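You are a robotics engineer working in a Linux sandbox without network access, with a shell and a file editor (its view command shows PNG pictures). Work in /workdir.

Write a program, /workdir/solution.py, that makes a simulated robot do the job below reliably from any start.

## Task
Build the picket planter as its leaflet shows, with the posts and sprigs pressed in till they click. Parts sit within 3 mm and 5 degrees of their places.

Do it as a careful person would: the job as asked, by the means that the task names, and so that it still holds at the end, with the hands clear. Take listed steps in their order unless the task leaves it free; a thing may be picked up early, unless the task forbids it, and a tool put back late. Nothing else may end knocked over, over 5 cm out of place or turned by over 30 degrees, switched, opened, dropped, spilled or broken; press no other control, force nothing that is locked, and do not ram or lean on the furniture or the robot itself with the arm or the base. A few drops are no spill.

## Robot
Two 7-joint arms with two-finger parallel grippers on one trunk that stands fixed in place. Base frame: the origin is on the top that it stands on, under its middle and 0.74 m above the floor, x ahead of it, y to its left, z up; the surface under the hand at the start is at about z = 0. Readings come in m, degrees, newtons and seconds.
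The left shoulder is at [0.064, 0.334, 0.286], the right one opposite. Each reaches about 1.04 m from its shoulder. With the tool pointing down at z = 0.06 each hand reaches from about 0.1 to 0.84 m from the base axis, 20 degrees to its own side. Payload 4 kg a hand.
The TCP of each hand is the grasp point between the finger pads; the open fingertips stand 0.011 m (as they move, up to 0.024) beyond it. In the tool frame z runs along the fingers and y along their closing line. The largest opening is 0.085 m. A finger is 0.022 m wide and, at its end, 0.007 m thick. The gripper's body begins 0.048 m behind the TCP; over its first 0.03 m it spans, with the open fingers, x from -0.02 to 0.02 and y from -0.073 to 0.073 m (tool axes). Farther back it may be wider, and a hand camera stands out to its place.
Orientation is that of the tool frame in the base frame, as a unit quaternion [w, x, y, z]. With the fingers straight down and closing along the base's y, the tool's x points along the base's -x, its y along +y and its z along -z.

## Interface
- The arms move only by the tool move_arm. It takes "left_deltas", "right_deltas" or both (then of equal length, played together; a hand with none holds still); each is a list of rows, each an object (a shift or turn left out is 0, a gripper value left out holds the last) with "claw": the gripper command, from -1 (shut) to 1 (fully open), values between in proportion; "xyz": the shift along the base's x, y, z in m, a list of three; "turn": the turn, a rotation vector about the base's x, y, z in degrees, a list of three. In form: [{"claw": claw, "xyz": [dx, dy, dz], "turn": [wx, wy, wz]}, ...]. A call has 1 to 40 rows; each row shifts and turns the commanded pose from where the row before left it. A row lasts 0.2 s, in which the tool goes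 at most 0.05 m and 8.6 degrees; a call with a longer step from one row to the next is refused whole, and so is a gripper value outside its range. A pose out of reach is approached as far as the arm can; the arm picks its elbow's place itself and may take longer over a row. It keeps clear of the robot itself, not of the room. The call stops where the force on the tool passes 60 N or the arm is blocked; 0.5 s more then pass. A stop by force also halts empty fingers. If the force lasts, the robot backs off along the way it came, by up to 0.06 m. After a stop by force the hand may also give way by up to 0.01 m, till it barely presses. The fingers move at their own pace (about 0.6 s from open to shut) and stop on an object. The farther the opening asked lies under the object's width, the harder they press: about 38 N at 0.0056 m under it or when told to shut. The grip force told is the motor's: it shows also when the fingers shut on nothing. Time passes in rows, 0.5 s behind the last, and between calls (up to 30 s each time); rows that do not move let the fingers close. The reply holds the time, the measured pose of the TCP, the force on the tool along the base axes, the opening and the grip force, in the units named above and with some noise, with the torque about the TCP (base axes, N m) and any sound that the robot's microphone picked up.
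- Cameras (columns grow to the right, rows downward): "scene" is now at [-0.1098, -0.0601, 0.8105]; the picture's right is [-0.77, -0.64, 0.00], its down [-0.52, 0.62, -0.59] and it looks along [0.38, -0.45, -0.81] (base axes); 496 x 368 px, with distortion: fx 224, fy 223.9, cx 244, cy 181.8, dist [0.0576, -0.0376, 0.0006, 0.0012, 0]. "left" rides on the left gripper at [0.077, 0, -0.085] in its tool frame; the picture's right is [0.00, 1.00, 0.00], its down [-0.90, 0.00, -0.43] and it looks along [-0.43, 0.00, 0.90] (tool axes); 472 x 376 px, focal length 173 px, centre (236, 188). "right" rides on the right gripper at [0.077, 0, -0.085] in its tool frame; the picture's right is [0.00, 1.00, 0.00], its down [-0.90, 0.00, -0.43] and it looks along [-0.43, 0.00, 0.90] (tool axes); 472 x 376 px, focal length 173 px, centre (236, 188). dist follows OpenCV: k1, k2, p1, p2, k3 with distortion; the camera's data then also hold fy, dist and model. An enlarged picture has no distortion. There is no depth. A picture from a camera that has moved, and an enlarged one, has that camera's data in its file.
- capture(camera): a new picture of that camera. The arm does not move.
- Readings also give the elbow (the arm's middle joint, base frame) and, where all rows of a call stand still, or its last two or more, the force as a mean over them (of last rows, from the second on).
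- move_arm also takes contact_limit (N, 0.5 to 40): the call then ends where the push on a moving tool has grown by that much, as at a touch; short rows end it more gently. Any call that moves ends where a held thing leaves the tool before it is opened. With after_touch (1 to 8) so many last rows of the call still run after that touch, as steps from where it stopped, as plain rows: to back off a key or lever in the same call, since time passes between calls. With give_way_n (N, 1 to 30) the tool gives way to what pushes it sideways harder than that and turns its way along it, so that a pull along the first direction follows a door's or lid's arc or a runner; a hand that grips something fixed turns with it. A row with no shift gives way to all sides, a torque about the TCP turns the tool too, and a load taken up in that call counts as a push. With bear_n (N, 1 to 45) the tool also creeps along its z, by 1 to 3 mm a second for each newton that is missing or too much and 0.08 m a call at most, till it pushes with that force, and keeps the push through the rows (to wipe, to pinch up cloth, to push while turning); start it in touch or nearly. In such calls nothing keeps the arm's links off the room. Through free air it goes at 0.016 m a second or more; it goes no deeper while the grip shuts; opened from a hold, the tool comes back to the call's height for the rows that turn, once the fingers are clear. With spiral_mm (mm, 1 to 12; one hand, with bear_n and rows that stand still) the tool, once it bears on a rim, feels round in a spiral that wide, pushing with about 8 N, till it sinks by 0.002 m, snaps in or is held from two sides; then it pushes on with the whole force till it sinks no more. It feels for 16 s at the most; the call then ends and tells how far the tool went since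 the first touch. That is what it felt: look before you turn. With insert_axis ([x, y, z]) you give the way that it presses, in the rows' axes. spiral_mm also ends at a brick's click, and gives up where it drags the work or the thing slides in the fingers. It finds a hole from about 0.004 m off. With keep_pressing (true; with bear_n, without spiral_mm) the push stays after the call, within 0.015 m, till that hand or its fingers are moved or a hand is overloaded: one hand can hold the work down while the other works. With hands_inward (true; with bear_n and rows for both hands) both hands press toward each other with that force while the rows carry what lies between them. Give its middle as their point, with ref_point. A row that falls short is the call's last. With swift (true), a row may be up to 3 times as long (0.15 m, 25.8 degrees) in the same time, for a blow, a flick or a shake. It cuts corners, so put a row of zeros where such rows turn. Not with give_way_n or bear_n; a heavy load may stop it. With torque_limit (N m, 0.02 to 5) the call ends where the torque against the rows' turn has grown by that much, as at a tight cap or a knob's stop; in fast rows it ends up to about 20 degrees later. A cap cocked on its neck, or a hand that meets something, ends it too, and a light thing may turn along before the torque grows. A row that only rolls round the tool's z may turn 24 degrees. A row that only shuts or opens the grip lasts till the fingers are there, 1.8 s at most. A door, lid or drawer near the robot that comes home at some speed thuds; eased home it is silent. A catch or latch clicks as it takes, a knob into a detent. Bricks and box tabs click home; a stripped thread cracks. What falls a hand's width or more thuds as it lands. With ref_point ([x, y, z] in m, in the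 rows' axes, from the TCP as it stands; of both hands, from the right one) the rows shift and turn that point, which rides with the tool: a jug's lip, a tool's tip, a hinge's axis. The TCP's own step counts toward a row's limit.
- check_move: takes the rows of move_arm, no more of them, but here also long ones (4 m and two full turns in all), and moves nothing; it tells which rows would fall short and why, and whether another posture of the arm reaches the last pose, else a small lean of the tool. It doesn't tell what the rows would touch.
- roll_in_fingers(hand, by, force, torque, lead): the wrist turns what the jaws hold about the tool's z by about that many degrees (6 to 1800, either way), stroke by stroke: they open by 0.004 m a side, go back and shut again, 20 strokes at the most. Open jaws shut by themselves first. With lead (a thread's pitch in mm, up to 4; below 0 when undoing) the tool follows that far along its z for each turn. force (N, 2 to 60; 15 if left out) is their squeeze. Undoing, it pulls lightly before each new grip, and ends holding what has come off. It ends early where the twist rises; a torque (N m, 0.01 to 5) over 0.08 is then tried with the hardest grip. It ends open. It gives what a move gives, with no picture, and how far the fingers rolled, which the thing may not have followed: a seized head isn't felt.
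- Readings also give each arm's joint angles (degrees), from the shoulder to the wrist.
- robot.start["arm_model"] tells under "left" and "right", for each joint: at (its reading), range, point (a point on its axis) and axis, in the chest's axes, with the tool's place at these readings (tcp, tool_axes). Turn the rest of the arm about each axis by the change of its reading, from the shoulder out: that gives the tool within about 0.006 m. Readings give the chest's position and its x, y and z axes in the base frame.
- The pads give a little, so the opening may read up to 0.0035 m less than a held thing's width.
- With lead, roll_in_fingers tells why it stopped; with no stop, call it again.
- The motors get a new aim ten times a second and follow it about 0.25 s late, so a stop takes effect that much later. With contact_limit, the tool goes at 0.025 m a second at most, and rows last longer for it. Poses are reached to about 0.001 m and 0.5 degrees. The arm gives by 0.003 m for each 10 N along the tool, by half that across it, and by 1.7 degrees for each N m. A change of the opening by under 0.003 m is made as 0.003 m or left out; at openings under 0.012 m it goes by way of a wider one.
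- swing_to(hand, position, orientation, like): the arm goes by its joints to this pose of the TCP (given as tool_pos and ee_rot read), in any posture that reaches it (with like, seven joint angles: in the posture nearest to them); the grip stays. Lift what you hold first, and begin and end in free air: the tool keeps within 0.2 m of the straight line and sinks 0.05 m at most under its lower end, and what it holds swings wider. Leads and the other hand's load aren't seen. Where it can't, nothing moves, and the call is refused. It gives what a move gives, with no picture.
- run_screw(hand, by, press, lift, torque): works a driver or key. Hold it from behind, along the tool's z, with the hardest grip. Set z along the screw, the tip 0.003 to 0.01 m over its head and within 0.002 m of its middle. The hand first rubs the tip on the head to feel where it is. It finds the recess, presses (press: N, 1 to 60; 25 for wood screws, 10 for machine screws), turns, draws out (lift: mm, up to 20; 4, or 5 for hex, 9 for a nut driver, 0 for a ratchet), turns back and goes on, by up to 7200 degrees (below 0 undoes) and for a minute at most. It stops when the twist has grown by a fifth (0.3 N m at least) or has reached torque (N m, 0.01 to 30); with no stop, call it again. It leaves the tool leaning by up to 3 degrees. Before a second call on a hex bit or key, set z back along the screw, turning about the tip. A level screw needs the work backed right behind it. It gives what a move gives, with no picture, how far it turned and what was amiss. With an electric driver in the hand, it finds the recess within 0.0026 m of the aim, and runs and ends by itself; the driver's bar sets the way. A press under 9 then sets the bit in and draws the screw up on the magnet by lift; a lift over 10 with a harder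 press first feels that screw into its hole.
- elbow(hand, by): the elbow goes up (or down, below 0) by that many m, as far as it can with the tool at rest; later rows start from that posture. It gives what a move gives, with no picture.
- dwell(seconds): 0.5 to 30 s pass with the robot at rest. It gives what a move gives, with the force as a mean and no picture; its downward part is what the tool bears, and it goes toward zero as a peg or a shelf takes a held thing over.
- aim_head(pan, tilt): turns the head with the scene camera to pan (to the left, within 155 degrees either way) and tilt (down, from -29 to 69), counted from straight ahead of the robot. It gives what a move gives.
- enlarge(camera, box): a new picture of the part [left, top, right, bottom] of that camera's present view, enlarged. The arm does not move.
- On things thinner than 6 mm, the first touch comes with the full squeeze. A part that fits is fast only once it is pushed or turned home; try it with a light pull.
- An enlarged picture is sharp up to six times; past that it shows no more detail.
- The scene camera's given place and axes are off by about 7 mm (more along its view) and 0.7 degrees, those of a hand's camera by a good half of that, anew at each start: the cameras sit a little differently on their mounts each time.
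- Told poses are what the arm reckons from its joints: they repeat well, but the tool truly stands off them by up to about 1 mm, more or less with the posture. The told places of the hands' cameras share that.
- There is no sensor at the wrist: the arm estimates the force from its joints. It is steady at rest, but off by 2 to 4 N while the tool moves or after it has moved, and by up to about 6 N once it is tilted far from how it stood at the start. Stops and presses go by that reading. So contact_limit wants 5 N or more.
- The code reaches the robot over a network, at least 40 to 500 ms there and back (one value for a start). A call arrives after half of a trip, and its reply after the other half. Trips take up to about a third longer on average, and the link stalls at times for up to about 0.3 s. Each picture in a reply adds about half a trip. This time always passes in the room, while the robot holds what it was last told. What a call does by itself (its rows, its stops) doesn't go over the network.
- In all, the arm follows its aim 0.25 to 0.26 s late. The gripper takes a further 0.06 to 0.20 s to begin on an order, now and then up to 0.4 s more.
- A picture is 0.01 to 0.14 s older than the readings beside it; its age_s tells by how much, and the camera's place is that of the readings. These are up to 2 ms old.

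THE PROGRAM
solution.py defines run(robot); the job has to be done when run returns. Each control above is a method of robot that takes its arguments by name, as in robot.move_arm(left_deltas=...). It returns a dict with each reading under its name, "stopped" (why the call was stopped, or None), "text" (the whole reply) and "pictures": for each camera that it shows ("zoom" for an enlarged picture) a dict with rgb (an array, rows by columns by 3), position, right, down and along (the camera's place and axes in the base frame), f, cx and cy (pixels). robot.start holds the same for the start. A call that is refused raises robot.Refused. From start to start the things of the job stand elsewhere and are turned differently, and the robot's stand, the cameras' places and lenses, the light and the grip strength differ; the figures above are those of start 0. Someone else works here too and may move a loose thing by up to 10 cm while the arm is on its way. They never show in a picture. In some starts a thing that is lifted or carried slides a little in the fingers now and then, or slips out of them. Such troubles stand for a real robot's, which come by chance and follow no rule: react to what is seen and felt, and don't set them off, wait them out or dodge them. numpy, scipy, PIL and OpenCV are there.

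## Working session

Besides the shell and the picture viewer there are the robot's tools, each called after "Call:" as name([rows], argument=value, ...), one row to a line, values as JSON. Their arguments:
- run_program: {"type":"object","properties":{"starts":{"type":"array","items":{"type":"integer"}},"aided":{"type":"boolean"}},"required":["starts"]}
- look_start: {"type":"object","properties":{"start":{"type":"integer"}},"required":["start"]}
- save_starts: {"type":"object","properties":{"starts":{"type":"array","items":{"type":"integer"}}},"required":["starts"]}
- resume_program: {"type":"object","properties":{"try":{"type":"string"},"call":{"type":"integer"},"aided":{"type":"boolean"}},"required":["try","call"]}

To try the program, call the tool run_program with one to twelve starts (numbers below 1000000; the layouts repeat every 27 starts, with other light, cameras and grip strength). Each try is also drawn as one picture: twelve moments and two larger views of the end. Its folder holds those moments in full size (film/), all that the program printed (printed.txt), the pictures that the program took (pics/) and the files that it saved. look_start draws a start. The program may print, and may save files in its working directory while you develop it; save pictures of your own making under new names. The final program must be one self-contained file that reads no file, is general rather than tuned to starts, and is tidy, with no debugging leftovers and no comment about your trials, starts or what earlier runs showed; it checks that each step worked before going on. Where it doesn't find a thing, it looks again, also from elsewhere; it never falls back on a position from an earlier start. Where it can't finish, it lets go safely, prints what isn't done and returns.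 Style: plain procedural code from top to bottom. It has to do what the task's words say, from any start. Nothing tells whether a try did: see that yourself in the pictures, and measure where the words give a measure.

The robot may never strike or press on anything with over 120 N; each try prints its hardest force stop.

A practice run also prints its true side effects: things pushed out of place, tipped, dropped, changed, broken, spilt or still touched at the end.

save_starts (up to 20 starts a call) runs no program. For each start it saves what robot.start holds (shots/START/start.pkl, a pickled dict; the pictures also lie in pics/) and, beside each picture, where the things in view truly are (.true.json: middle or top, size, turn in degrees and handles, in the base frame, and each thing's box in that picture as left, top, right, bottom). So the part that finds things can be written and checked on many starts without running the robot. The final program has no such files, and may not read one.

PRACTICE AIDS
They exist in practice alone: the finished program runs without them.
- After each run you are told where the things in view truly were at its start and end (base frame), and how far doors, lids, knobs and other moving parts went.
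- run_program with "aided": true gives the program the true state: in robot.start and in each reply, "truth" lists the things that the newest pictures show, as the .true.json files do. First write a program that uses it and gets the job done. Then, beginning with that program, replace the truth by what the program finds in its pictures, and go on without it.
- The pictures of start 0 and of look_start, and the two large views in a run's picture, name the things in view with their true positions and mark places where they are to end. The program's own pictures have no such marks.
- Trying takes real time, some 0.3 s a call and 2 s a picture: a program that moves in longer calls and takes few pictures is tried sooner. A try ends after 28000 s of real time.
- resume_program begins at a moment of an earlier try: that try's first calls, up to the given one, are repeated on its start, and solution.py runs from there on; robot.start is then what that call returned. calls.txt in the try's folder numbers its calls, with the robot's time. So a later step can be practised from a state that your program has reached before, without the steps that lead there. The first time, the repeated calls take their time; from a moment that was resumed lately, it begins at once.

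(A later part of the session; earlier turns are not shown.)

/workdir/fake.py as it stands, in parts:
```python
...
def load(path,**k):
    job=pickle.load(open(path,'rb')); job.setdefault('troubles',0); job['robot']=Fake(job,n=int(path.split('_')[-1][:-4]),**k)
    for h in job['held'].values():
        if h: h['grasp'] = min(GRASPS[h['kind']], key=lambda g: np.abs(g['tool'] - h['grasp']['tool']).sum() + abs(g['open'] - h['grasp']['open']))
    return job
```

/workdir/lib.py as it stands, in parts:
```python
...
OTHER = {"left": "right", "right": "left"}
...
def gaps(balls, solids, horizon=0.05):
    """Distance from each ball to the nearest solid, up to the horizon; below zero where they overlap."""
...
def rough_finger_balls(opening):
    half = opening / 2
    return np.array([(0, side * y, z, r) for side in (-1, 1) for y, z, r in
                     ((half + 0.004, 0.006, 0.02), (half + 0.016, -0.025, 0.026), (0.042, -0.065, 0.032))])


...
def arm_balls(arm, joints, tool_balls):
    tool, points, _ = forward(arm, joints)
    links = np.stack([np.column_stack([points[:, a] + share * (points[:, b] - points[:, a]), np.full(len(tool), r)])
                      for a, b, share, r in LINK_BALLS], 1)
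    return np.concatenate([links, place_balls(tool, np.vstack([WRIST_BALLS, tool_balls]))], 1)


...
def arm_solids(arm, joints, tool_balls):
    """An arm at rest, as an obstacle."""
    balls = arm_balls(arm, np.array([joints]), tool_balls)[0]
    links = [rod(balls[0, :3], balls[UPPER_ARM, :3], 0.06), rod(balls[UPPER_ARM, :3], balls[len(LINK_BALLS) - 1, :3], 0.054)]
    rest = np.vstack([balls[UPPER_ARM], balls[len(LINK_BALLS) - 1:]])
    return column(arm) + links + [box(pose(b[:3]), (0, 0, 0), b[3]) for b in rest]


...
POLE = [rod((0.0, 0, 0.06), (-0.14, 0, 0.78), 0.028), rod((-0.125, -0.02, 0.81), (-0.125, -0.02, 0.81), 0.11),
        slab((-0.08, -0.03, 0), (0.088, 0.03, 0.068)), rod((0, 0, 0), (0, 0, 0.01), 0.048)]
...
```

```bash
cd /workdir; grep -v "^   creep\|^  aim\|^  calib\|^      " runs/026_start3/printed.txt | cut -c1-200 | awk '/PICK.*panel/{f=1} f' | grep -v REFUSED | head -70; grep -c REFUSED runs/026_start*/printed.txt; grep -c OFF runs/026_start*/printed.txt
```

```text
PICK #182 t=308 real=460 panel Lt-10/20 cost 1.2 give 0.000 [ 276.9 -132.4    4. ] [94.9  0.   0. ]
  refit #188 panel [ 274.1 -132.2    4.1] [94.8 -0.1 -0.1] True 0.60 err [-1.9 -0.3  0.1] tilt 0/0
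  one view 0.59
SET #193 t=333 real=487 4 Lt-10/20
Trouble: the right arm found no clear way.
RECOVER #202 t=370 real=619 left [0.1759, -0.3401, 0.2006] op 0.0080 gf 43 F [1.5, -3.2, -2.4] M [0.31, 0.36, -0.01] right [0.1166, -0.3711, 0.9757] op 0.0249 gf 0 F [-0.1, -0.3, -2.1] M [0.09, -0.19,
STOCK #219 t=418 real=688 base [ 248.5 -342.4    0. ] [90.4  0.   0. ] rack [ 324.6 -128.7    0. ] [4.7 0.  0. ] holder [ 314.8 -510.9    0. ] [-0.1  0.   0. ] edge -0.686 missing []
SET #219 t=418 real=688 4 Lt-10/20
Trouble: the right arm found no clear way.
RECOVER #272 t=512 real=858 left [0.1763, -0.3402, 0.2003] op 0.0080 gf 43 F [3.8, -1.4, -3.0] M [0.25, 0.65, 0.03] right [-0.3127, -0.2217, 1.2452] op 0.0249 gf 0 F [-4.1, -4.0, 0.9] M [-0.48, 0.39, 
STOCK #293 t=559 real=940 base [ 247.9 -342.1    0. ] [90.3  0.   0. ] rack [ 324.3 -128.1    0. ] [4.7 0.  0. ] holder [ 314.1 -510.6    0. ] [-0.  0.  0.] edge -0.686 missing []
SET #293 t=559 real=940 4 Lt-10/20
Trouble: the right arm found no clear way.
RECOVER #352 t=635 real=1073 left [0.1757, -0.3403, 0.2002] op 0.0080 gf 43 F [3.2, -2.0, -1.5] M [0.33, 0.64, 0.02] right [0.3597, -0.4298, 0.7061] op 0.0249 gf 0 F [-0.2, -0.6, -2.7] M [0.18, -0.27,
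STOCK #370 t=680 real=1142 base [ 248.2 -342.1    0. ] [90.5  0.   0. ] rack [ 324.6 -128.2    0. ] [4.7 0.  0. ] holder [ 314.8 -510.7    0. ] [0. 0. 0.] edge -0.686 missing []
LAY #370 t=680 real=1142 left
   #380 move_arm t=723 stopped=stopped in row 12 (left hand): touch; the commanded pose now lies on the row's line, as far along as the tool got 
PICK #382 t=726 real=1207 panel Lt-20/20 cost 2.2 give 0.000 [ 374.5 -124.1    4. ] [94.7  0.   0. ]
  refit #395 panel [ 373.5 -124.4    4.1] [94.8  0.1  0. ] True 0.74 err [-1.5 -1.4  0.1] tilt 0/0
  one view 0.73
SET #400 t=769 real=1248 4 Lt-20/20
Trouble: the right arm found no clear way.
RECOVER #632 t=1095 real=1759 left [0.1762, -0.3391, 0.2001] op 0.0080 gf 43 F [0.5, -1.2, -2.2] M [-0.02, 0.23, -0.02] right [0.2221, -0.3373, 0.6766] op 0.0249 gf 0 F [-0.3, 1.2, -0.3] M [-0.06, -0.
STOCK #653 t=1164 real=1872 base [ 248.  -342.6    0. ] [90.3  0.   0. ] rack [ 324. -129.    0.] [4.8 0.  0. ] holder [ 315.1 -510.6    0. ] [-0.  0.  0.] edge -0.686 missing ['panel']
STOCK #666 t=1204 real=1946 base [ 247.7 -342.6    0. ] [90.4  0.   0. ] rack [ 324.2 -128.7    0. ] [4.8 0.  0. ] holder [ 315.1 -510.8    0. ] [-0.1  0.   0. ] edge -0.686 missing ['panel']
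SET #666 t=1204 real=1947 4 Lt-20/20
Trouble: the right arm found no clear way.
RECOVER #885 t=1473 real=2345 left [0.1768, -0.3393, 0.2004] op 0.0080 gf 43 F [0.4, -1.5, -1.7] M [0.2, 0.05, -0.11] right [0.4131, -0.2921, 0.5736] op 0.0249 gf 0 F [0.2, -0.5, -2.9] M [0.01, -0.35,
STOCK #902 t=1517 real=2430 base [ 247.8 -342.5    0. ] [90.3  0.   0. ] rack [ 323.7 -129.3    0. ] [4.7 0.  0. ] holder [ 314.3 -511.     0. ] [-0.1  0.   0. ] edge -0.686 missing []
SET #902 t=1517 real=2430 4 Lt-20/20
Trouble: the right arm found no clear way.
RECOVER #957 t=1547 real=2552 left [0.1769, -0.3385, 0.2007] op 0.0080 gf 43 F [1.0, -0.9, -3.1] M [0.06, 0.21, -0.08] right [0.3329, -0.3304, 0.6434] op 0.0249 gf 0 F [-0.1, 1.4, -1.2] M [-0.07, -0.1
STOCK #974 t=1616 real=2625 base [ 248.1 -342.     0. ] [90.4  0.   0. ] rack [ 324.1 -128.1    0. ] [4.7 0.  0. ] holder [ 314.6 -510.4    0. ] [-0.1  0.   0. ] edge -0.686 missing ['panel']
STOCK #992 t=1669 real=2724 base [ 248.3 -342.2    0. ] [90.4  0.   0. ] rack [ 324.3 -128.1    0. ] [4.7 0.  0. ] holder [ 314.9 -510.5    0. ] [-0.  0.  0.] edge -0.686 missing []
LAY #992 t=1669 real=2724 left
PICK #1005 t=1729 real=2809 panel Lt-10/20 cost 1.5 give 0.000 [ 424.  -119.9    4. ] [94.7  0.   0. ]
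  refit #1009 panel [ 422.8 -119.7    4. ] [94.7 -0.   0.2] True 0.69 err [-1.  -0.7 -0. ] tilt 0/0
  one view 0.68
SET #1014 t=1750 real=2831 4 Lt-10/20
Trouble: the right arm found no clear way.
RECOVER #1166 t=1917 real=3092 left [0.1767, -0.3404, 0.2006] op 0.0080 gf 43 F [1.7, -0.8, -1.4] M [0.13, 0.34, -0.06] right [-0.0377, -0.4831, 0.8203] op 0.0249 gf 0 F [0.4, -0.1, -1.2] M [-0.02, -0
STOCK #1184 t=1964 real=3171 base [ 247.7 -342.1    0. ] [90.4  0.   0. ] rack [ 323.3 -128.6    0. ] [4.7 0.  0. ] holder [ 314.1 -510.9    0. ] [0. 0. 0.] edge -0.686 missing ['panel']
STOCK #1196 t=2006 real=3252 base [ 248.  -342.2    0. ] [90.4  0.   0. ] rack [ 323.3 -128.7    0. ] [4.7 0.  0. ] holder [ 314.1 -511.     0. ] [-0.1  0.   0. ] edge -0.686 missing []
SET #1196 t=2006 real=3252 4 Lt-10/20
Trouble: the right arm found no clear way.
RECOVER #1317 t=2200 real=3549 left [0.1762, -0.3391, 0.2009] op 0.0080 gf 42 F [0.9, 0.0, -2.7] M [0.02, 0.23, -0.07] right [0.2019, -0.4804, 0.5253] op 0.0249 gf 0 F [1.3, 0.2, -3.3] M [0.23, 0.06, 
STOCK #1334 t=2246 real=3619 base [ 248.  -341.7    0. ] [90.5  0.   0. ] rack [ 323.9 -128.3    0. ] [4.7 0.  0. ] holder [ 314.9 -510.6    0. ] [-0.  0.  0.] edge -0.686 missing ['panel']
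STOCK #1346 t=2282 real=3689 base [ 248.  -341.7    0. ] [90.5  0.   0. ] rack [ 324. -128.    0.] [4.7 0.  0. ] holder [ 315. -511.    0.] [0. 0. 0.] edge -0.686 missing ['panel']
SET #1346 t=2282 real=3690 4 Lt-10/20
Trouble: the right arm found no clear way.
RECOVER #1395 t=2393 real=3893 left [0.1764, -0.3396, 0.2003] op 0.0080 gf 43 F [1.9, -0.8, -1.2] M [0.14, 0.31, -0.01] right [0.1628, -0.1879, 0.8059] op 0.0249 gf 0 F [0.6, -0.2, -0.6] M [0.31, -0.0
STOCK #1413 t=2432 real=3964 base [ 247.7 -342.     0. ] [90.5  0.   0. ] rack [ 323.4 -128.5    0. ] [4.6 0.  0. ] holder [ 314.4 -510.6    0. ] [-0.  0.  0.] edge -0.686 missing ['panel']
STOCK #1425 t=2475 real=4045 base [ 248.  -342.1    0. ] [90.4  0.   0. ] rack [ 323.5 -128.3    0. ] [4.7 0.  0. ] holder [ 315.1 -510.8    0. ] [-0.  0.  0.] edge -0.686 missing ['panel']
LAY #1425 t=2475 real=4045 left
   #1441 move_arm t=2533 stopped=stopped in row 12 (left hand): touch; the commanded pose now lies on the row's line, as far along as the tool got 
PICK #1443 t=2536 real=4134 panel Lt-10/20 cost 1.9 give 0.000 [ 323.5 -128.3    4. ] [94.7  0.   0. ]
  refit #1456 panel [ 322.5 -128.     4.1] [94.7 -0.   0.1] True 0.58 err [-1.4 -0.1  0.1] tilt 0/0
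  one view 0.56
SET #1461 t=2577 real=4172 4 Lt-10/20
Trouble: the right arm found no clear way.
LAY #1588 t=2714 real=4401 left
   #1593 move_arm t=2735 stopped=stopped in row 12 (left hand): touch; the commanded pose now lies on the row's line, as far along as the tool got 
Not done, still to be set in: panel, panel, panel, panel, tall, blossom, blossom, short, short, short, short
TIMES robot {'swing_to': 3218, 'enlarge': 73, 'move_arm': 336} own {'make_view': 5, 'find_way': 462, 'rate_postures': 31, 'outlooks': 20, 'close_up': 77, 'climb': 40, 'find_edges': 4, 'fit_shape': 215
TRUE base err [-0.  -1.1  0. ] tilt 0/0 ['err [-0.5 -0.6 -0. ] tilt 0/0', 'err [-0.6 -0.6 -0. ] tilt 0/0', 'err [-0.6 -0.7 -0. ] tilt 0/0', 'err [-0.5 -0.7 -0. ] tilt 0/0']
END built 4 calls 1604 t 2761
runs/026_start0/printed.txt:7
runs/026_start13/printed.txt:0
runs/026_start3/printed.txt:633
runs/026_start7/printed.txt:0
runs/026_start0/printed.txt:2
runs/026_start13/printed.txt:13
runs/026_start3/printed.txt:0
runs/026_start7/printed.txt:6
```

View /workdir/runs/026_start3/film.png

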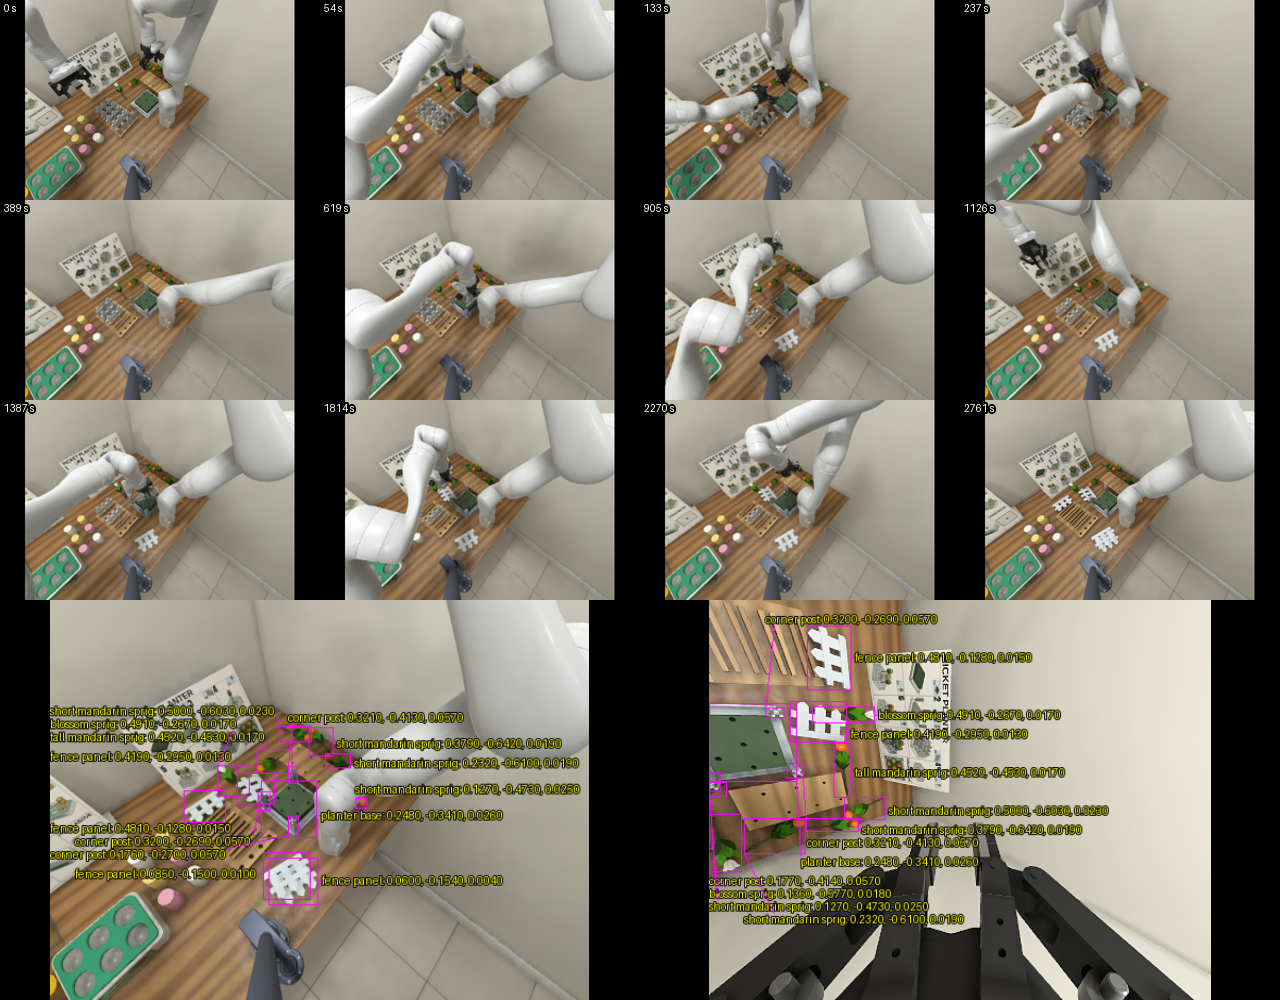

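```bash
cd /workdir && cat > t_sw.py <<'E'
from fake import *
import glob,sys
np.set_printoptions(precision=2,suppress=True,linewidth=200)
rows=[]
for d in sorted(glob.glob('runs/026*')):
    job=load(sorted(glob.glob(d+'/job_*.pkl'))[0]); S=pickle.load(open(d+'/swings.pkl','rb'))
    for s in S:
        arm=job['arms'][s['hand']]; oth=job['arms'][OTHER[s['hand']]]; line=np.linspace(s['start'],s['like'],12)
        fb=rough_finger_balls(0.03); B=arm_balls(arm,line,fb); sol=arm_solids(oth,s['other'],fb)
        g=gaps(B,sol,0.3); gp=gaps(B,POLE,0.3)
        O=arm_balls(oth,s['other'][None],fb)[0]; t,i=np.unravel_index(g.argmin(),g.shape)
        k=(np.linalg.norm(O[:,:3]-B[t,i,:3],axis=1)-O[:,3]).argmin()
        st='R' if s['end'] is None else 'O' if np.abs(s['end']-s['like']).max()>12 else 'k'
        rows.append((d,s['n'],s['hand'],st,g.min(),g[0].min(),g[-1].min(),i,k,gp.min(),s))
pickle.dump(rows,open('rows.pkl','wb'))
for lo,hi in zip([0,.02,.03,.04,.05,.06,.07,.08,.1,.15],[.02,.03,.04,.05,.06,.07,.08,.1,.15,9]):
    r=[x[3] for x in rows if lo<=x[4]<hi]; print(lo,hi,{k:r.count(k) for k in 'kRO'})
import collections
print(collections.Counter((x[7],x[8]) for x in rows if x[3]=='R').most_common(12))
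for x in rows:
    if x[3]=='O' or x[3]=='R' and 'start3' not in x[0]:
        s=x[-1]; print(x[0][-8:],x[1:4],'gap %.3f %.3f %.3f'%x[4:7],x[7:9],'pole %.3f'%x[9],s['start'].round(0),s['like'].round(0),'' if s['end'] is None else (s['end']-s['like']).round(0))
E
python3 t_sw.py
```

```text
0 0.02 {'k': 57, 'R': 13, 'O': 0}
0.02 0.03 {'k': 81, 'R': 27, 'O': 0}
0.03 0.04 {'k': 75, 'R': 31, 'O': 0}
0.04 0.05 {'k': 72, 'R': 62, 'O': 1}
0.05 0.06 {'k': 91, 'R': 178, 'O': 0}
0.06 0.07 {'k': 69, 'R': 119, 'O': 0}
0.07 0.08 {'k': 37, 'R': 22, 'O': 0}
0.08 0.1 {'k': 76, 'R': 3, 'O': 2}
0.1 0.15 {'k': 118, 'R': 1, 'O': 3}
0.15 9 {'k': 777, 'R': 11, 'O': 15}
[((np.int64(0), np.int64(13)), 366), ((np.int64(22), np.int64(0)), 175), ((np.int64(0), np.int64(22)), 38), ((np.int64(0), np.int64(14)), 12), ((np.int64(0), np.int64(0)), 7), ((np.int64(2), np.int64(10)), 4), ((np.int64(20), np.int64(7)), 3), ((np.int64(20), np.int64(19)), 2), ((np.int64(21), np.int64(10)), 2), ((np.int64(22), np.int64(10)), 2), ((np.int64(17), np.int64(23)), 2), ((np.int64(17), np.int64(0)), 2)]
6_start0 (165, 'left', 'R') gap 0.300 0.300 0.300 (np.int64(0), np.int64(0)) pole 0.122 [  33.    4.  -42.   68. -143.  -88.  102.] [ 18. -11. -23.  71. -77.  -9.  98.] 
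6_start0 (322, 'left', 'O') gap 0.043 0.122 0.043 (np.int64(10), np.int64(24)) pole 0.147 [  70.   28.    2.   94.   -7.   49. -152.] [ 71.  52.   0.  39. -11.  88. -78.] [ -1. -18.   0.  41.   4. -29. -57.]
6_start0 (430, 'left', 'R') gap 0.120 0.294 0.120 (np.int64(22), np.int64(20)) pole 0.202 [  25.   26.   -4.  120. -104.   53. -149.] [  51.   25.  -21.   87. -137.   -9.  -98.] 
6_start0 (486, 'left', 'O') gap 0.300 0.300 0.300 (np.int64(0), np.int64(0)) pole 0.031 [ 44. -40. -63.  76. -31. -43. -31.] [  2. -45. -53.  58. -70. -63. -34.] [  7.  10. -19.  -0.  19. -13.   8.]
6_start0 (564, 'right', 'R') gap 0.300 0.300 0.300 (np.int64(0), np.int64(0)) pole 0.110 [ -6. -24. -35. 118. -95. -23.  16.] [-34. -10.  25. 129. -50.  72. -29.] 
6_start0 (565, 'right', 'R') gap 0.300 0.300 0.300 (np.int64(0), np.int64(0)) pole 0.110 [ -6. -24. -35. 118. -95. -23.  16.] [-19. -18.  -7. 123. -74.  22.  -6.] 
6_start0 (696, 'right', 'R') gap 0.300 0.300 0.300 (np.int64(0), np.int64(0)) pole 0.126 [ -6. -29.  -0. 137. 152. -27.  43.] [-12. -13.  -0. 122.  70.  31.  22.] 
6_start0 (698, 'right', 'R') gap 0.300 0.300 0.300 (np.int64(0), np.int64(0)) pole 0.122 [-11. -22.  -2. 130. 113.  -1.  34.] [-12. -14.  -0. 123.  76.  27.  23.] 
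6_start0 (743, 'left', 'R') gap 0.048 0.112 0.048 (np.int64(10), np.int64(21)) pole 0.087 [  88.   26.    4.  110.  -79.  -43. -110.] [  70.   42.   17.   51.  -37.   53. -118.] 
_start13 (449, 'right', 'O') gap 0.300 0.300 0.300 (np.int64(0), np.int64(0)) pole 0.158 [ 81.   5.  76.  89. -41.  78.  80.] [-18.   1. -33.  49. -22.  94. 105.] [18. -1. 19.  1. -1. -0.  0.]
_start13 (574, 'right', 'O') gap 0.091 0.091 0.300 (np.int64(19), np.int64(8)) pole 0.182 [ 48.   2.  -1. 104.  14. -49. -17.] [ 40.  -1.  43.  89.  82. -24. -33.] [-22.   1. -21.  -1.   0.  -0.  -1.]
_start13 (576, 'right', 'O') gap 0.107 0.300 0.107 (np.int64(23), np.int64(19)) pole 0.187 [ 19.   0.  18. 100.  16.  22.  55.] [  3.   2.   1. 107. -44.  69. 143.] [13. -0. 13.  0. -0.  0.  0.]
_start13 (577, 'right', 'O') gap 0.095 0.107 0.095 (np.int64(23), np.int64(19)) pole 0.189 [ 16.   2.  14. 108. -45.  69. 144.] [  2.   2.   0. 108. -47.  71. 147.] [13. -1. 14.  1. -0.  0.  0.]
_start13 (596, 'left', 'O') gap 0.300 0.300 0.300 (np.int64(0), np.int64(18)) pole 0.080 [  44.  -56.  -52.   63.   15.   76. -145.] [  49.  -52.  -78.   62.   36.   68. -145.] [  0.   7. -14.  -0.  15.   6.  -7.]
_start13 (616, 'left', 'O') gap 0.110 0.110 0.111 (np.int64(23), np.int64(3)) pole 0.040 [  -7.  -58.  -79.   62.  -12.   73. -136.] [  -1.  -55.  -77.   63.   -7.   70. -137.] [  1.   8. -16.   0.  19.  -0. -12.]
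_start13 (622, 'left', 'O') gap 0.214 0.214 0.221 (np.int64(23), np.int64(5)) pole 0.079 [  12.  -58.  -84.   67.   16.   80. -154.] [  11.  -66.  -72.   67.    4.   80. -146.] [  1.   6. -12.  -0.  12.   1.  -9.]
_start13 (623, 'left', 'O') gap 0.222 0.222 0.229 (np.int64(23), np.int64(5)) pole 0.077 [  13.  -59.  -84.   67.   16.   81. -155.] [  12.  -67.  -71.   67.    3.   81. -146.] [  1.   7. -12.  -0.  13.   1.  -9.]
_start13 (624, 'left', 'O') gap 0.230 0.230 0.237 (np.int64(23), np.int64(5)) pole 0.077 [  13.  -60.  -84.   67.   16.   82. -155.] [  13.  -68.  -70.   67.    3.   81. -146.] [  2.   7. -13.   0.  13.   1. -10.]
_start13 (625, 'left', 'O') gap 0.236 0.236 0.244 (np.int64(23), np.int64(5)) pole 0.076 [  15.  -60.  -83.   68.   16.   82. -155.] [  13.  -69.  -69.   67.    3.   82. -146.] [  2.   9. -16.  -0.  16.   2. -12.]
_start13 (626, 'left', 'O') gap 0.244 0.244 0.253 (np.int64(23), np.int64(5)) pole 0.076 [  15.  -60.  -85.   67.   19.   83. -157.] [  14.  -70.  -68.   68.    2.   82. -145.] [  2.  11. -19.  -0.  19.   2. -14.]
_start13 (627, 'left', 'O') gap 0.253 0.253 0.261 (np.int64(23), np.int64(5)) pole 0.076 [  16.  -59.  -87.   68.   21.   85. -159.] [  15.  -71.  -67.   68.    2.   83. -145.] [  2.  11. -19.  -0.  19.   3. -15.]
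_start13 (628, 'left', 'O') gap 0.262 0.262 0.269 (np.int64(23), np.int64(5)) pole 0.077 [  17.  -60.  -86.   68.   21.   85. -160.] [  15.  -72.  -65.   68.    1.   83. -145.] [  3.  10. -19.  -0.  19.   2. -14.]
6_start7 (100, 'right', 'O') gap 0.300 0.300 0.300 (np.int64(0), np.int64(0)) pole 0.161 [ 61.   9.  39. 115.  -7.  58. -14.] [ 36.  -1.   0. 111.  -8.  49.  13.] [15. -1. 14.  1.  0. -0. -1.]
6_start7 (118, 'left', 'O') gap 0.300 0.300 0.300 (np.int64(0), np.int64(17)) pole 0.025 [-26. -56. -14.  86.  21.  69. -75.] [-31. -57. -18.  93.  24.  70. -64.] [ 31.  13. -16.  -0.  30.  23. -29.]
6_start7 (145, 'left', 'O') gap 0.108 0.120 0.300 (np.int64(23), np.int64(0)) pole 0.028 [-23. -69. -85.  76.  -2.  85. -43.] [  5. -73. -65.  63. -10.  53. -34.] [  2.  16. -32.  -1.  45.   4. -26.]
6_start7 (167, 'left', 'O') gap 0.300 0.300 0.300 (np.int64(0), np.int64(17)) pole 0.272 [ 16. -72.   3.  79.  13.  84. -54.] [ 19. -79.   2.  80.  17.  84. -57.] [-46.  29.  67.   2. -70.  24.  65.]
6_start7 (175, 'left', 'O') gap 0.263 0.300 0.263 (np.int64(20), np.int64(3)) pole 0.028 [  32.  -55.  -43.    9.   42.  110. -126.] [ -7. -64. -81.  51.  17.  90. -92.] [ -0.   5. -13.  -0.  12.   3.  -6.]
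6_start7 (467, 'right', 'O') gap 0.181 0.188 0.181 (np.int64(0), np.int64(22)) pole 0.029 [121.  -9. -49.  45.  53.  30. 137.] [131.  -0.  28.  44.  78. -35. 150.] [-21.   1. -21.  -1.   0.   0.   0.]
```

```bash
cd /workdir && cat > t_s2.py <<'E'
from fake import *
np.set_printoptions(precision=3,suppress=True,linewidth=200)
rows=pickle.load(open('rows.pkl','rb'))
for x in rows:
    if 'start3' in x[0] and (193<=x[1]<=203 or 219<=x[1]<=262):
        s=x[-1]; print(x[1:4],'gap %.3f %.3f %.3f'%x[4:7],int(x[7]),int(x[8]),s['start'].round(0),s['like'].round(0), s['other'].round(0) if x[1] in (197,230) else '')
E
python3 t_s2.py
```

```text
(194, 'left', 'k') gap -0.026 0.170 -0.026 22 0 [  65.   27.    4.   95.   -7.   49. -152.] [  79.   49.   -0.   51.   -2.   70. -169.] 
(195, 'right', 'k') gap 0.057 0.057 0.068 0 13 [ -1. -28.   0.  75.  -0.  85. -29.] [  4. -37.  -4.  65.  12.  74. -10.] 
(196, 'right', 'k') gap 0.068 0.068 0.071 0 22 [  4. -37.  -4.  65.  12.  74. -10.] [  8. -45.  -7.  56.  23.  65.   6.] 
(197, 'right', 'R') gap 0.071 0.071 0.073 0 22 [  8. -45.  -6.  56.  22.  65.   6.] [ 12. -51.  -9.  49.  32.  57.  19.] [  80.   49.    2.   51.   -3.   70. -169.]
(198, 'right', 'R') gap 0.071 0.071 0.072 0 22 [  8. -45.  -6.  56.  22.  65.   6.] [ 10. -47.  -8.  53.  26.  62.  11.] 
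(199, 'right', 'R') gap 0.043 0.071 0.043 0 13 [  8. -45.  -6.  56.  22.  65.   6.] [ 58. -28. -20.  59.  89.  59.  -4.] 
(200, 'right', 'R') gap 0.062 0.071 0.062 0 22 [  8. -45.  -6.  56.  22.  65.   6.] [ 33. -36. -13.  57.  55.  62.   1.] 
(201, 'right', 'R') gap 0.067 0.071 0.067 0 22 [  8. -45.  -6.  56.  22.  65.   6.] [ 21. -40. -10.  56.  39.  64.   4.] 
(202, 'right', 'R') gap 0.069 0.071 0.069 0 22 [  8. -45.  -6.  56.  22.  65.   6.] [ 14. -43.  -8.  56.  30.  65.   5.] 
(220, 'right', 'k') gap 0.300 0.300 0.300 0 0 [ -29.   -9.  -51.  106.    2.   83. -111.] [  -2.  -26.   -4.   78.    0.   85. -111.] 
(221, 'right', 'k') gap 0.300 0.300 0.300 0 0 [  -4.  -26.   -5.   77.   -1.   85. -110.] [   0.  -28.    0.   75.    0.   85. -111.] 
(222, 'left', 'k') gap 0.137 0.300 0.137 10 19 [  -1.  -28.    0.   75.   -1.   85. -149.] [  56.   27.    0.   58.   -2.   75. -163.] 
(223, 'left', 'k') gap -0.025 0.136 -0.025 22 0 [  56.   26.    0.   58.   -2.   74. -163.] [  79.   49.   -0.   51.   -2.   70. -169.] 
(224, 'right', 'R') gap 0.024 0.059 0.024 0 14 [  -2.  -28.    0.   75.   -2.   85. -109.] [ 95. -38. 100. 105.  15. 100.  41.] 
(225, 'right', 'R') gap 0.055 0.059 0.055 0 13 [  -2.  -28.    0.   75.   -2.   85. -109.] [ 47. -33.  50.  90.   7.  92. -34.] 
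(226, 'right', 'R') gap 0.059 0.059 0.060 0 13 [  -2.  -28.    0.   75.   -2.   85. -109.] [ 22. -31.  25.  83.   2.  89. -71.] 
(227, 'right', 'k') gap 0.059 0.059 0.060 0 13 [  -2.  -28.    0.   75.   -2.   85. -109.] [ 10. -29.  12.  79.   0.  87. -90.] 
(228, 'right', 'R') gap 0.060 0.060 0.060 0 13 [  8. -29.  12.  79.  -1.  87. -89.] [ 22. -31.  25.  83.   2.  89. -71.] 
(229, 'right', 'R') gap 0.060 0.060 0.061 0 13 [  8. -29.  12.  79.  -1.  87. -89.] [ 14. -30.  17.  80.   1.  87. -84.] 
(230, 'right', 'R') gap 0.024 0.060 0.024 0 14 [  8. -29.  12.  79.  -1.  87. -89.] [ 95. -38. 100. 105.  15. 100.  41.] [  79.   49.   -0.   51.   -2.   70. -169.]
(231, 'right', 'R') gap 0.053 0.060 0.053 0 13 [  8. -29.  12.  79.  -1.  87. -89.] [ 52. -34.  56.  92.   7.  93. -24.] 
(232, 'right', 'R') gap 0.059 0.060 0.059 0 13 [  8. -29.  12.  79.  -1.  87. -89.] [ 30. -31.  34.  85.   3.  90. -56.] 
(233, 'right', 'R') gap 0.060 0.060 0.060 0 13 [  8. -29.  12.  79.  -1.  87. -89.] [ 19. -30.  23.  82.   1.  89. -72.] 
(234, 'right', 'k') gap 0.060 0.060 0.060 0 13 [  8. -29.  12.  79.  -1.  87. -89.] [ 12. -30.  16.  80.  -0.  87. -83.] 
(235, 'right', 'R') gap 0.060 0.060 0.061 0 13 [ 10. -29.  16.  80.  -2.  88. -82.] [ 15. -30.  20.  81.   0.  88. -78.] 
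(236, 'right', 'R') gap 0.046 0.060 0.046 0 13 [ 10. -29.  16.  80.  -2.  88. -82.] [ 54. -29.  68.  93.  17.  96. -13.] 
(237, 'right', 'R') gap 0.055 0.060 0.055 0 13 [ 10. -29.  16.  80.  -2.  88. -82.] [ 32. -29.  42.  86.   8.  92. -47.] 
(238, 'right', 'R') gap 0.058 0.060 0.058 0 13 [ 10. -29.  16.  80.  -2.  88. -82.] [ 21. -29.  29.  83.   3.  90. -65.] 
(239, 'right', 'R') gap 0.059 0.060 0.059 0 13 [ 10. -29.  16.  80.  -2.  88. -82.] [ 15. -29.  22.  81.   1.  89. -73.] 
(240, 'right', 'k') gap 0.060 0.060 0.070 0 13 [ 10. -29.  16.  80.  -2.  88. -82.] [  9. -41.  47. 102.   1. 105. -27.] 
(241, 'right', 'R') gap 0.046 0.070 0.046 20 19 [  8. -40.  47. 102.   0. 105. -25.] [ 59. -40.  72. 102.   7. 103.  11.] 
(242, 'right', 'R') gap 0.064 0.070 0.064 0 22 [  8. -40.  47. 102.   0. 105. -25.] [ 33. -40.  59. 102.   4. 104.  -7.] 
(243, 'right', 'R') gap 0.068 0.070 0.068 0 22 [  8. -40.  47. 102.   0. 105. -25.] [ 20. -40.  53. 102.   2. 105. -16.] 
(244, 'right', 'R') gap 0.069 0.070 0.069 0 22 [  8. -40.  47. 102.   0. 105. -25.] [ 14. -40.  50. 102.   1. 105. -21.] 
(245, 'right', 'k') gap 0.021 0.070 0.060 20 10 [  8. -40.  47. 102.   0. 105. -25.] [  6. -28.  -3.  70.  -9. 101.  -0.] 
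(246, 'right', 'R') gap 0.010 0.059 0.010 2 10 [  6. -28.  -3.  69.  -8. 101.  -0.] [-76.  -3. -81.  50. -11. 106.   3.] 
(247, 'right', 'R') gap 0.038 0.059 0.038 0 13 [  6. -28.  -3.  69.  -8. 101.  -0.] [-35. -15. -42.  60. -10. 104.   1.] 
(248, 'right', 'R') gap 0.050 0.059 0.050 0 13 [  6. -28.  -3.  69.  -8. 101.  -0.] [-14. -22. -23.  65.  -9. 103.   1.] 
(249, 'right', 'k') gap 0.055 0.059 0.055 0 13 [  6. -28.  -3.  69.  -8. 101.  -0.] [ -4. -25. -13.  67.  -9. 102.   0.] 
(250, 'right', 'R') gap 0.050 0.056 0.050 0 13 [ -3. -25. -13.  67.  -8. 102.  -0.] [-14. -22. -23.  65.  -9. 103.   1.] 
(251, 'right', 'R') gap 0.054 0.056 0.054 0 13 [ -3. -25. -13.  67.  -8. 102.  -0.] [ -7. -24. -16.  66.  -9. 102.   0.] 
(252, 'right', 'R') gap 0.027 0.056 0.035 20 7 [ -3. -25. -13.  67.  -8. 102.  -0.] [ 26. -36.   5.  82. -36.  97.  30.] 
(253, 'right', 'k') gap 0.035 0.056 0.035 20 8 [ -3. -25. -13.  67.  -8. 102.  -0.] [ 10. -30.  -4.  74. -21. 100.  14.] 
(254, 'right', 'R') gap 0.027 0.034 0.032 20 7 [ 12. -30.  -5.  74. -20.  99.  13.] [ 23. -35.   4.  81. -34.  97.  28.] 
(255, 'right', 'R') gap 0.027 0.034 0.027 20 7 [ 12. -30.  -5.  74. -20.  99.  13.] [ 17. -33.  -0.  77. -27.  98.  21.] 
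(256, 'right', 'R') gap 0.034 0.034 0.050 20 8 [ 12. -30.  -5.  74. -20.  99.  13.] [-10. -22.  14.  59.  26. 106.  39.] 
(257, 'right', 'k') gap 0.034 0.034 0.057 20 8 [ 12. -30.  -5.  74. -20.  99.  13.] [  1. -26.   5.  67.   3. 102.  26.] 
(258, 'right', 'R') gap 0.050 0.057 0.050 0 13 [  2. -26.   5.  67.   4. 102.  26.] [-10. -22.  14.  59.  26. 106.  39.] 
(259, 'right', 'k') gap 0.053 0.057 0.053 0 13 [  2. -26.   5.  67.   4. 102.  26.] [ -5. -24.   9.  63.  14. 104.  33.] 
(260, 'right', 'R') gap 0.050 0.053 0.050 0 13 [ -4. -24.  10.  62.  14. 104.  32.] [-10. -22.  14.  59.  26. 106.  39.] 
(261, 'right', 'R') gap 0.051 0.053 0.051 0 13 [ -4. -24.  10.  62.  14. 104.  32.] [ -7. -23.  12.  61.  20. 105.  36.] 
(262, 'right', 'R') gap 0.032 0.053 0.032 0 13 [ -4. -24.  10.  62.  14. 104.  32.] [-59. -15. -56.  60. -49.  40.  14.] 
```

```bash
cd /workdir && ls *.py shots | tr '\n' ' '; echo; python3 - <<'E'
import json,glob
for n in range(27):
    try: T=json.load(open(f'/workdir/shots/{n}/pics/000_scene.true.json'))
    except Exception as e: print(n,e); continue
    T=T if isinstance(T,list) else T.get('things',T)
    b=[t for t in T if 'base' in t['name']]
    print(n,[(t.get('centre') or t.get('middle'),t.get('turn')) for t in b])
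E
grep -n "SET.* [4567] " runs/026_start0/printed.txt
```

```text
ed.py fake.py fk0.py lay.py lib.py mont.py ortho0.py ovl.py p1.py p2.py p3.py shapes_p.py sheet.py show.py solution.py t_b2.py t_b3.py t_base.py t_bell.py t_cal.py t_col.py t_dim.py t_dim2.py t_dim3.py t_find.py t_grip.py t_kin.py t_none.py t_o.py t_peg.py t_peg2.py t_plan.py t_rack.py t_ref.py t_room.py t_s2.py t_seq.py t_shape.py t_sprig.py t_sw.py  shots: 0 1 10 11 12 13 14 15 16 17 18 19 2 20 21 22 23 24 25 26 3 4 5 6 7 8 9 
0 [([0.22, -0.368, 0.026], None)]
1 [([0.23, -0.48, 0.026], None)]
2 [([0.228, -0.511, 0.026], None)]
3 [([0.248, -0.341, 0.026], None)]
4 [([0.218, -0.36, 0.026], None)]
5 [([0.23, -0.48, 0.026], None)]
6 [([0.279, -0.121, 0.026], None)]
7 [([0.271, -0.115, 0.026], None)]
8 [([0.305, -0.442, 0.026], None)]
9 [([0.241, -0.115, 0.026], None)]
10 [([0.265, -0.425, 0.026], None)]
11 [([0.308, -0.419, 0.026], None)]
12 [([0.28, -0.53, 0.026], None)]
13 [([0.172, -0.068, 0.026], None)]
14 [([0.299, -0.118, 0.026], None)]
15 [([0.298, -0.515, 0.026], None)]
16 [([0.273, -0.151, 0.026], None)]
17 [([0.23, -0.38, 0.026], None)]
18 [([0.245, -0.365, 0.026], None)]
19 [([0.217, -0.367, 0.026], None)]
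20 [([0.318, -0.104, 0.026], None)]
21 [([0.238, -0.316, 0.026], None)]
22 [([0.28, -0.53, 0.026], None)]
23 [([0.249, -0.323, 0.026], None)]
24 [([0.24, -0.529, 0.026], None)]
25 [([0.28, -0.13, 0.026], None)]
26 [([0.275, -0.319, 0.026], None)]
90:SET #225 t=405 real=589 4 Rt-30/20
102:SET #256 t=465 real=673 5 Rt-10/20
114:SET #285 t=523 real=757 6 Lt-10/20
130:SET #321 t=594 real=866 7 Lt-10/20
150:SET #361 t=703 real=1008 7 Rt-20/20
```

```bash
cd /workdir && cat t_seq.py | head -50; python3 - <<'E'
import json
T=json.load(open('/workdir/shots/3/pics/000_scene.true.json')); print(T[:2] if isinstance(T,list) else T.keys())
E
for s in 0 7 13; do echo == $s; grep -n "Trouble\|RECOVER\|LAY\|PRESS\|left the tool\|thud" runs/026_start$s/printed.txt | cut -c1-200; done; sed -n 125,152p runs/026_start0/printed.txt | cut -c1-200
```

```text
from t_plan import *
for s in (sys.argv[1:] or (0,1,2,3,6,7,9,13,19,21,23,26)):
    job=load(s); job['failed']=[]; job['aim']={}; out=[]; t=time.time()
    for n in range(30):
        places=open_places(job)
        if not places: break
        try: pick=choose_pick(job,places[0])
        except Trouble as e: out.append(str(e)); break
        part=pick['part']; job['loose']=[p for p in job['loose'] if p is not part]
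        txt='%s %s/%d %.1f%s'%(part['kind'][:2],show(pick),1000*pick['grasp']['open'],pick['cost'],' give%.3f'%pick['give'] if pick['give'] else '')
        if pick['ends']: job['built'].append(places[0])
        else:
            h=pick['hand']; job['held'][h]={'kind':part['kind'],'grasp':pick['grasp'],'grip':inverse(pick['tool'])@part['frame']}
            r=rest_option(job,h)
            if r is None: out.append(txt+' NOREST'); break
            F=r['tool']@job['held'][h]['grip']; job['held'][h]=None; job['loose'].append({'kind':part['kind'],'frame':F}); txt+=' ASIDE%s %.1f'%(carry(F,MODELS[part['kind']]['middle']).round(2),r['cost'])
        out.append(txt)
    print(s,' | '.join(out),'t %.0f'%(time.time()-t),flush=True)
dict_keys(['time_s', 'things'])
== 0
132:   #322 swing_to t=597 stopped=stopped (left hand): the held thing left the tool; the commanded pose is now the measured one thud
133:Trouble: the part has left the fingers.
134:RECOVER #323 t=599 real=872 left [0.2289, -0.2071, 0.2011] op 0.0000 gf 31 F [0.5, -3.2, -2.1] M [0.21, 0.07, 0.07] right [0.3223, -0.3286, 0.6644] op 0.0168 gf 0 F [1.9, 2.7, 1.0] M [-0.17, 0.4, 
161:Trouble: the tall is not where it was.
162:RECOVER #384 t=760 real=1094 left [0.4149, -0.1992, 0.1204] op 0.0288 gf 0 F [-0.6, -0.6, -3.0] M [-0.13, -0.21, 0.08] right [0.322, -0.3286, 0.6647] op 0.0168 gf 0 F [1.4, 1.7, 0.3] M [-0.08, 0.2
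204:LAY #542 t=1129 real=1628 right
== 7
51:Trouble: the post did not go in.
52:RECOVER #97 t=184 real=264 left [0.3614, -0.0613, 0.2279] op 0.0852 gf 0 F [-0.9, 0.2, 1.8] M [0.07, -0.05, 0.08] right [0.3486, -0.1798, 0.1256] op 0.0180 gf 37 F [0.8, -1.0, -2.1] M [0.13, 0.08, 
244:Trouble: the fingers met something on their way to the part.
245:RECOVER #635 t=1508 real=2254 left [0.3221, 0.3281, 0.6643] op 0.0425 gf 0 F [0.4, -0.4, -1.8] M [-0.07, 0.08, 0.2] right [0.3365, -0.4286, 0.075] op 0.0449 gf 0 F [0.2, -1.2, 1.3] M [0.38, -0.22,
265:Trouble: the short is not where it was.
266:RECOVER #694 t=1730 real=2599 left [0.189, -0.0204, 0.1963] op 0.0228 gf 0 F [-1.5, -0.6, 0.5] M [0.1, -0.11, 0.14] right [0.3217, -0.3289, 0.6644] op 0.0425 gf 0 F [2.5, -0.9, -2.8] M [0.44, 0.19
== 13
14:LAY #40 t=133 real=166 left
173:Trouble: the blossom is not where it was.
174:RECOVER #431 t=870 real=1259 left [0.0921, -0.1822, 0.1584] op 0.0422 gf 0 F [1.1, -0.9, 0.2] M [0.16, 0.18, 0.11] right [0.3229, -0.3289, 0.6648] op 0.0228 gf 0 F [-1.0, -0.7, 0.5] M [0.19, -0.22
185:Trouble: the blossom is not where it was.
186:RECOVER #454 t=939 real=1342 left [0.154, -0.1964, 0.1636] op 0.0422 gf 0 F [1.7, -1.8, -0.4] M [0.44, 0.31, 0.06] right [0.3224, -0.3286, 0.6648] op 0.0228 gf 0 F [0.2, -1.8, 1.2] M [0.3, 0.01, 0
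213:Trouble: the blossom is not where it was.
214:RECOVER #527 t=1135 real=1625 left [0.2494, -0.3767, 0.095] op 0.0141 gf 0 F [2.7, -1.9, -1.7] M [0.26, 0.45, -0.17] right [0.3226, -0.3288, 0.6647] op 0.0407 gf 0 F [-1.6, -0.4, 1.9] M [0.07, -0.
   creep [ 0.4 -0.2  0.6] [-0.22 -0.06 -0.39]
  seated True 0.69 err [-1.3 -0.  -0.5] tilt 0/0
PICK #310 t=571 real=843 panel Lt-10/20 cost 0.3 give 0.000 [ 226.1 -161.9    4. ] [88.1  0.   0. ]
  refit #316 panel [ 226.  -162.1    4. ] [88.  0. -0.] True 0.70 err [ 0.  -0.1 -0. ] tilt 0/0
  one view 0.69
SET #321 t=594 real=866 7 Lt-10/20
   #322 OFF left [  70.   28.    2.   94.   -7.   49. -152.] [ 71.  52.   0.  39. -11.  88. -78.] [  70.   34.    1.   80.   -7.   59. -135.]
   #322 swing_to t=597 stopped=stopped (left hand): the held thing left the tool; the commanded pose is now the measured one thud
Trouble: the part has left the fingers.
RECOVER #323 t=599 real=872 left [0.2289, -0.2071, 0.2011] op 0.0000 gf 31 F [0.5, -3.2, -2.1] M [0.21, 0.07, 0.07] right [0.3223, -0.3286, 0.6644] op 0.0168 gf 0 F [1.9, 2.7, 1.0] M [-0.17, 0.4, -0.2
STOCK #338 t=646 real=940 base [ 219.6 -368.     0. ] [91.6  0.   0. ] rack [ 225.2 -162.1    0. ] [-2.  0.  0.] holder [ 264.1 -560.4    0. ] [0. 0. 0.] edge -0.735 missing []
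      short [ 475.6 -493.5   26.4] [  84.4   87.9 -172.4]
      blossom [ 160.  -629.4    6.6] [-2.  76.3  6.5]
      short [ 385.9 -291.6   26.4] [  86.    88.9 -174. ]
      short [ 519.  -304.8   27.8] [ 39.9  87.2 173.6]
      tall [ 385.3 -342.6    4.1] [63.3 84.1 -1.8]
      blossom [  72.1 -595.2   34. ] [175.7  89.2  58.9]
      short [ 305.2 -624.9   23.4] [-28.2  85.1   1.1]
      panel [ 233.3 -204.7   25. ] [72.1  0.  90.4]
PICK #338 t=646 real=941 panel Lf-180/32 cost 2.1 give 0.000 [ 233.3 -204.7   25. ] [72.1  0.  90.4]
  refit #343 panel [ 234.9 -205.1   24.3] [71.5 -0.2 89.9] True 0.65 err [-0.7 -0.7  0.4] tilt 90/90
  refit #346 panel [ 234.6 -205.3   24. ] [71.4 -0.  89.8] True 0.62 err [-1.  -0.9  0.2] tilt 90/90
  one view 0.69
PASS #351 t=685 real=982 Rt-20/20
  grip #356 [-1.2  1.   0.3] [-0.2  0.1  0.1] share 0.67 op 0.0248 err [-2.6 -0.6  0.4] tilt 44/44
SET #361 t=703 real=1008 7 Rt-20/20
  grip #369 [ 3.5 -0.1  0.4] [ 0.1 -0.1 -0.1] share 0.61 op 0.0080 err [-1.2  0.2 -0.1] tilt 0/0
  aim [ 218.4 -367.9    0. ] [91.5  0.   0. ] 0.61 to go [   2.7   -0.2 -108.4] [ 0.  -0.2 -0.3]
```

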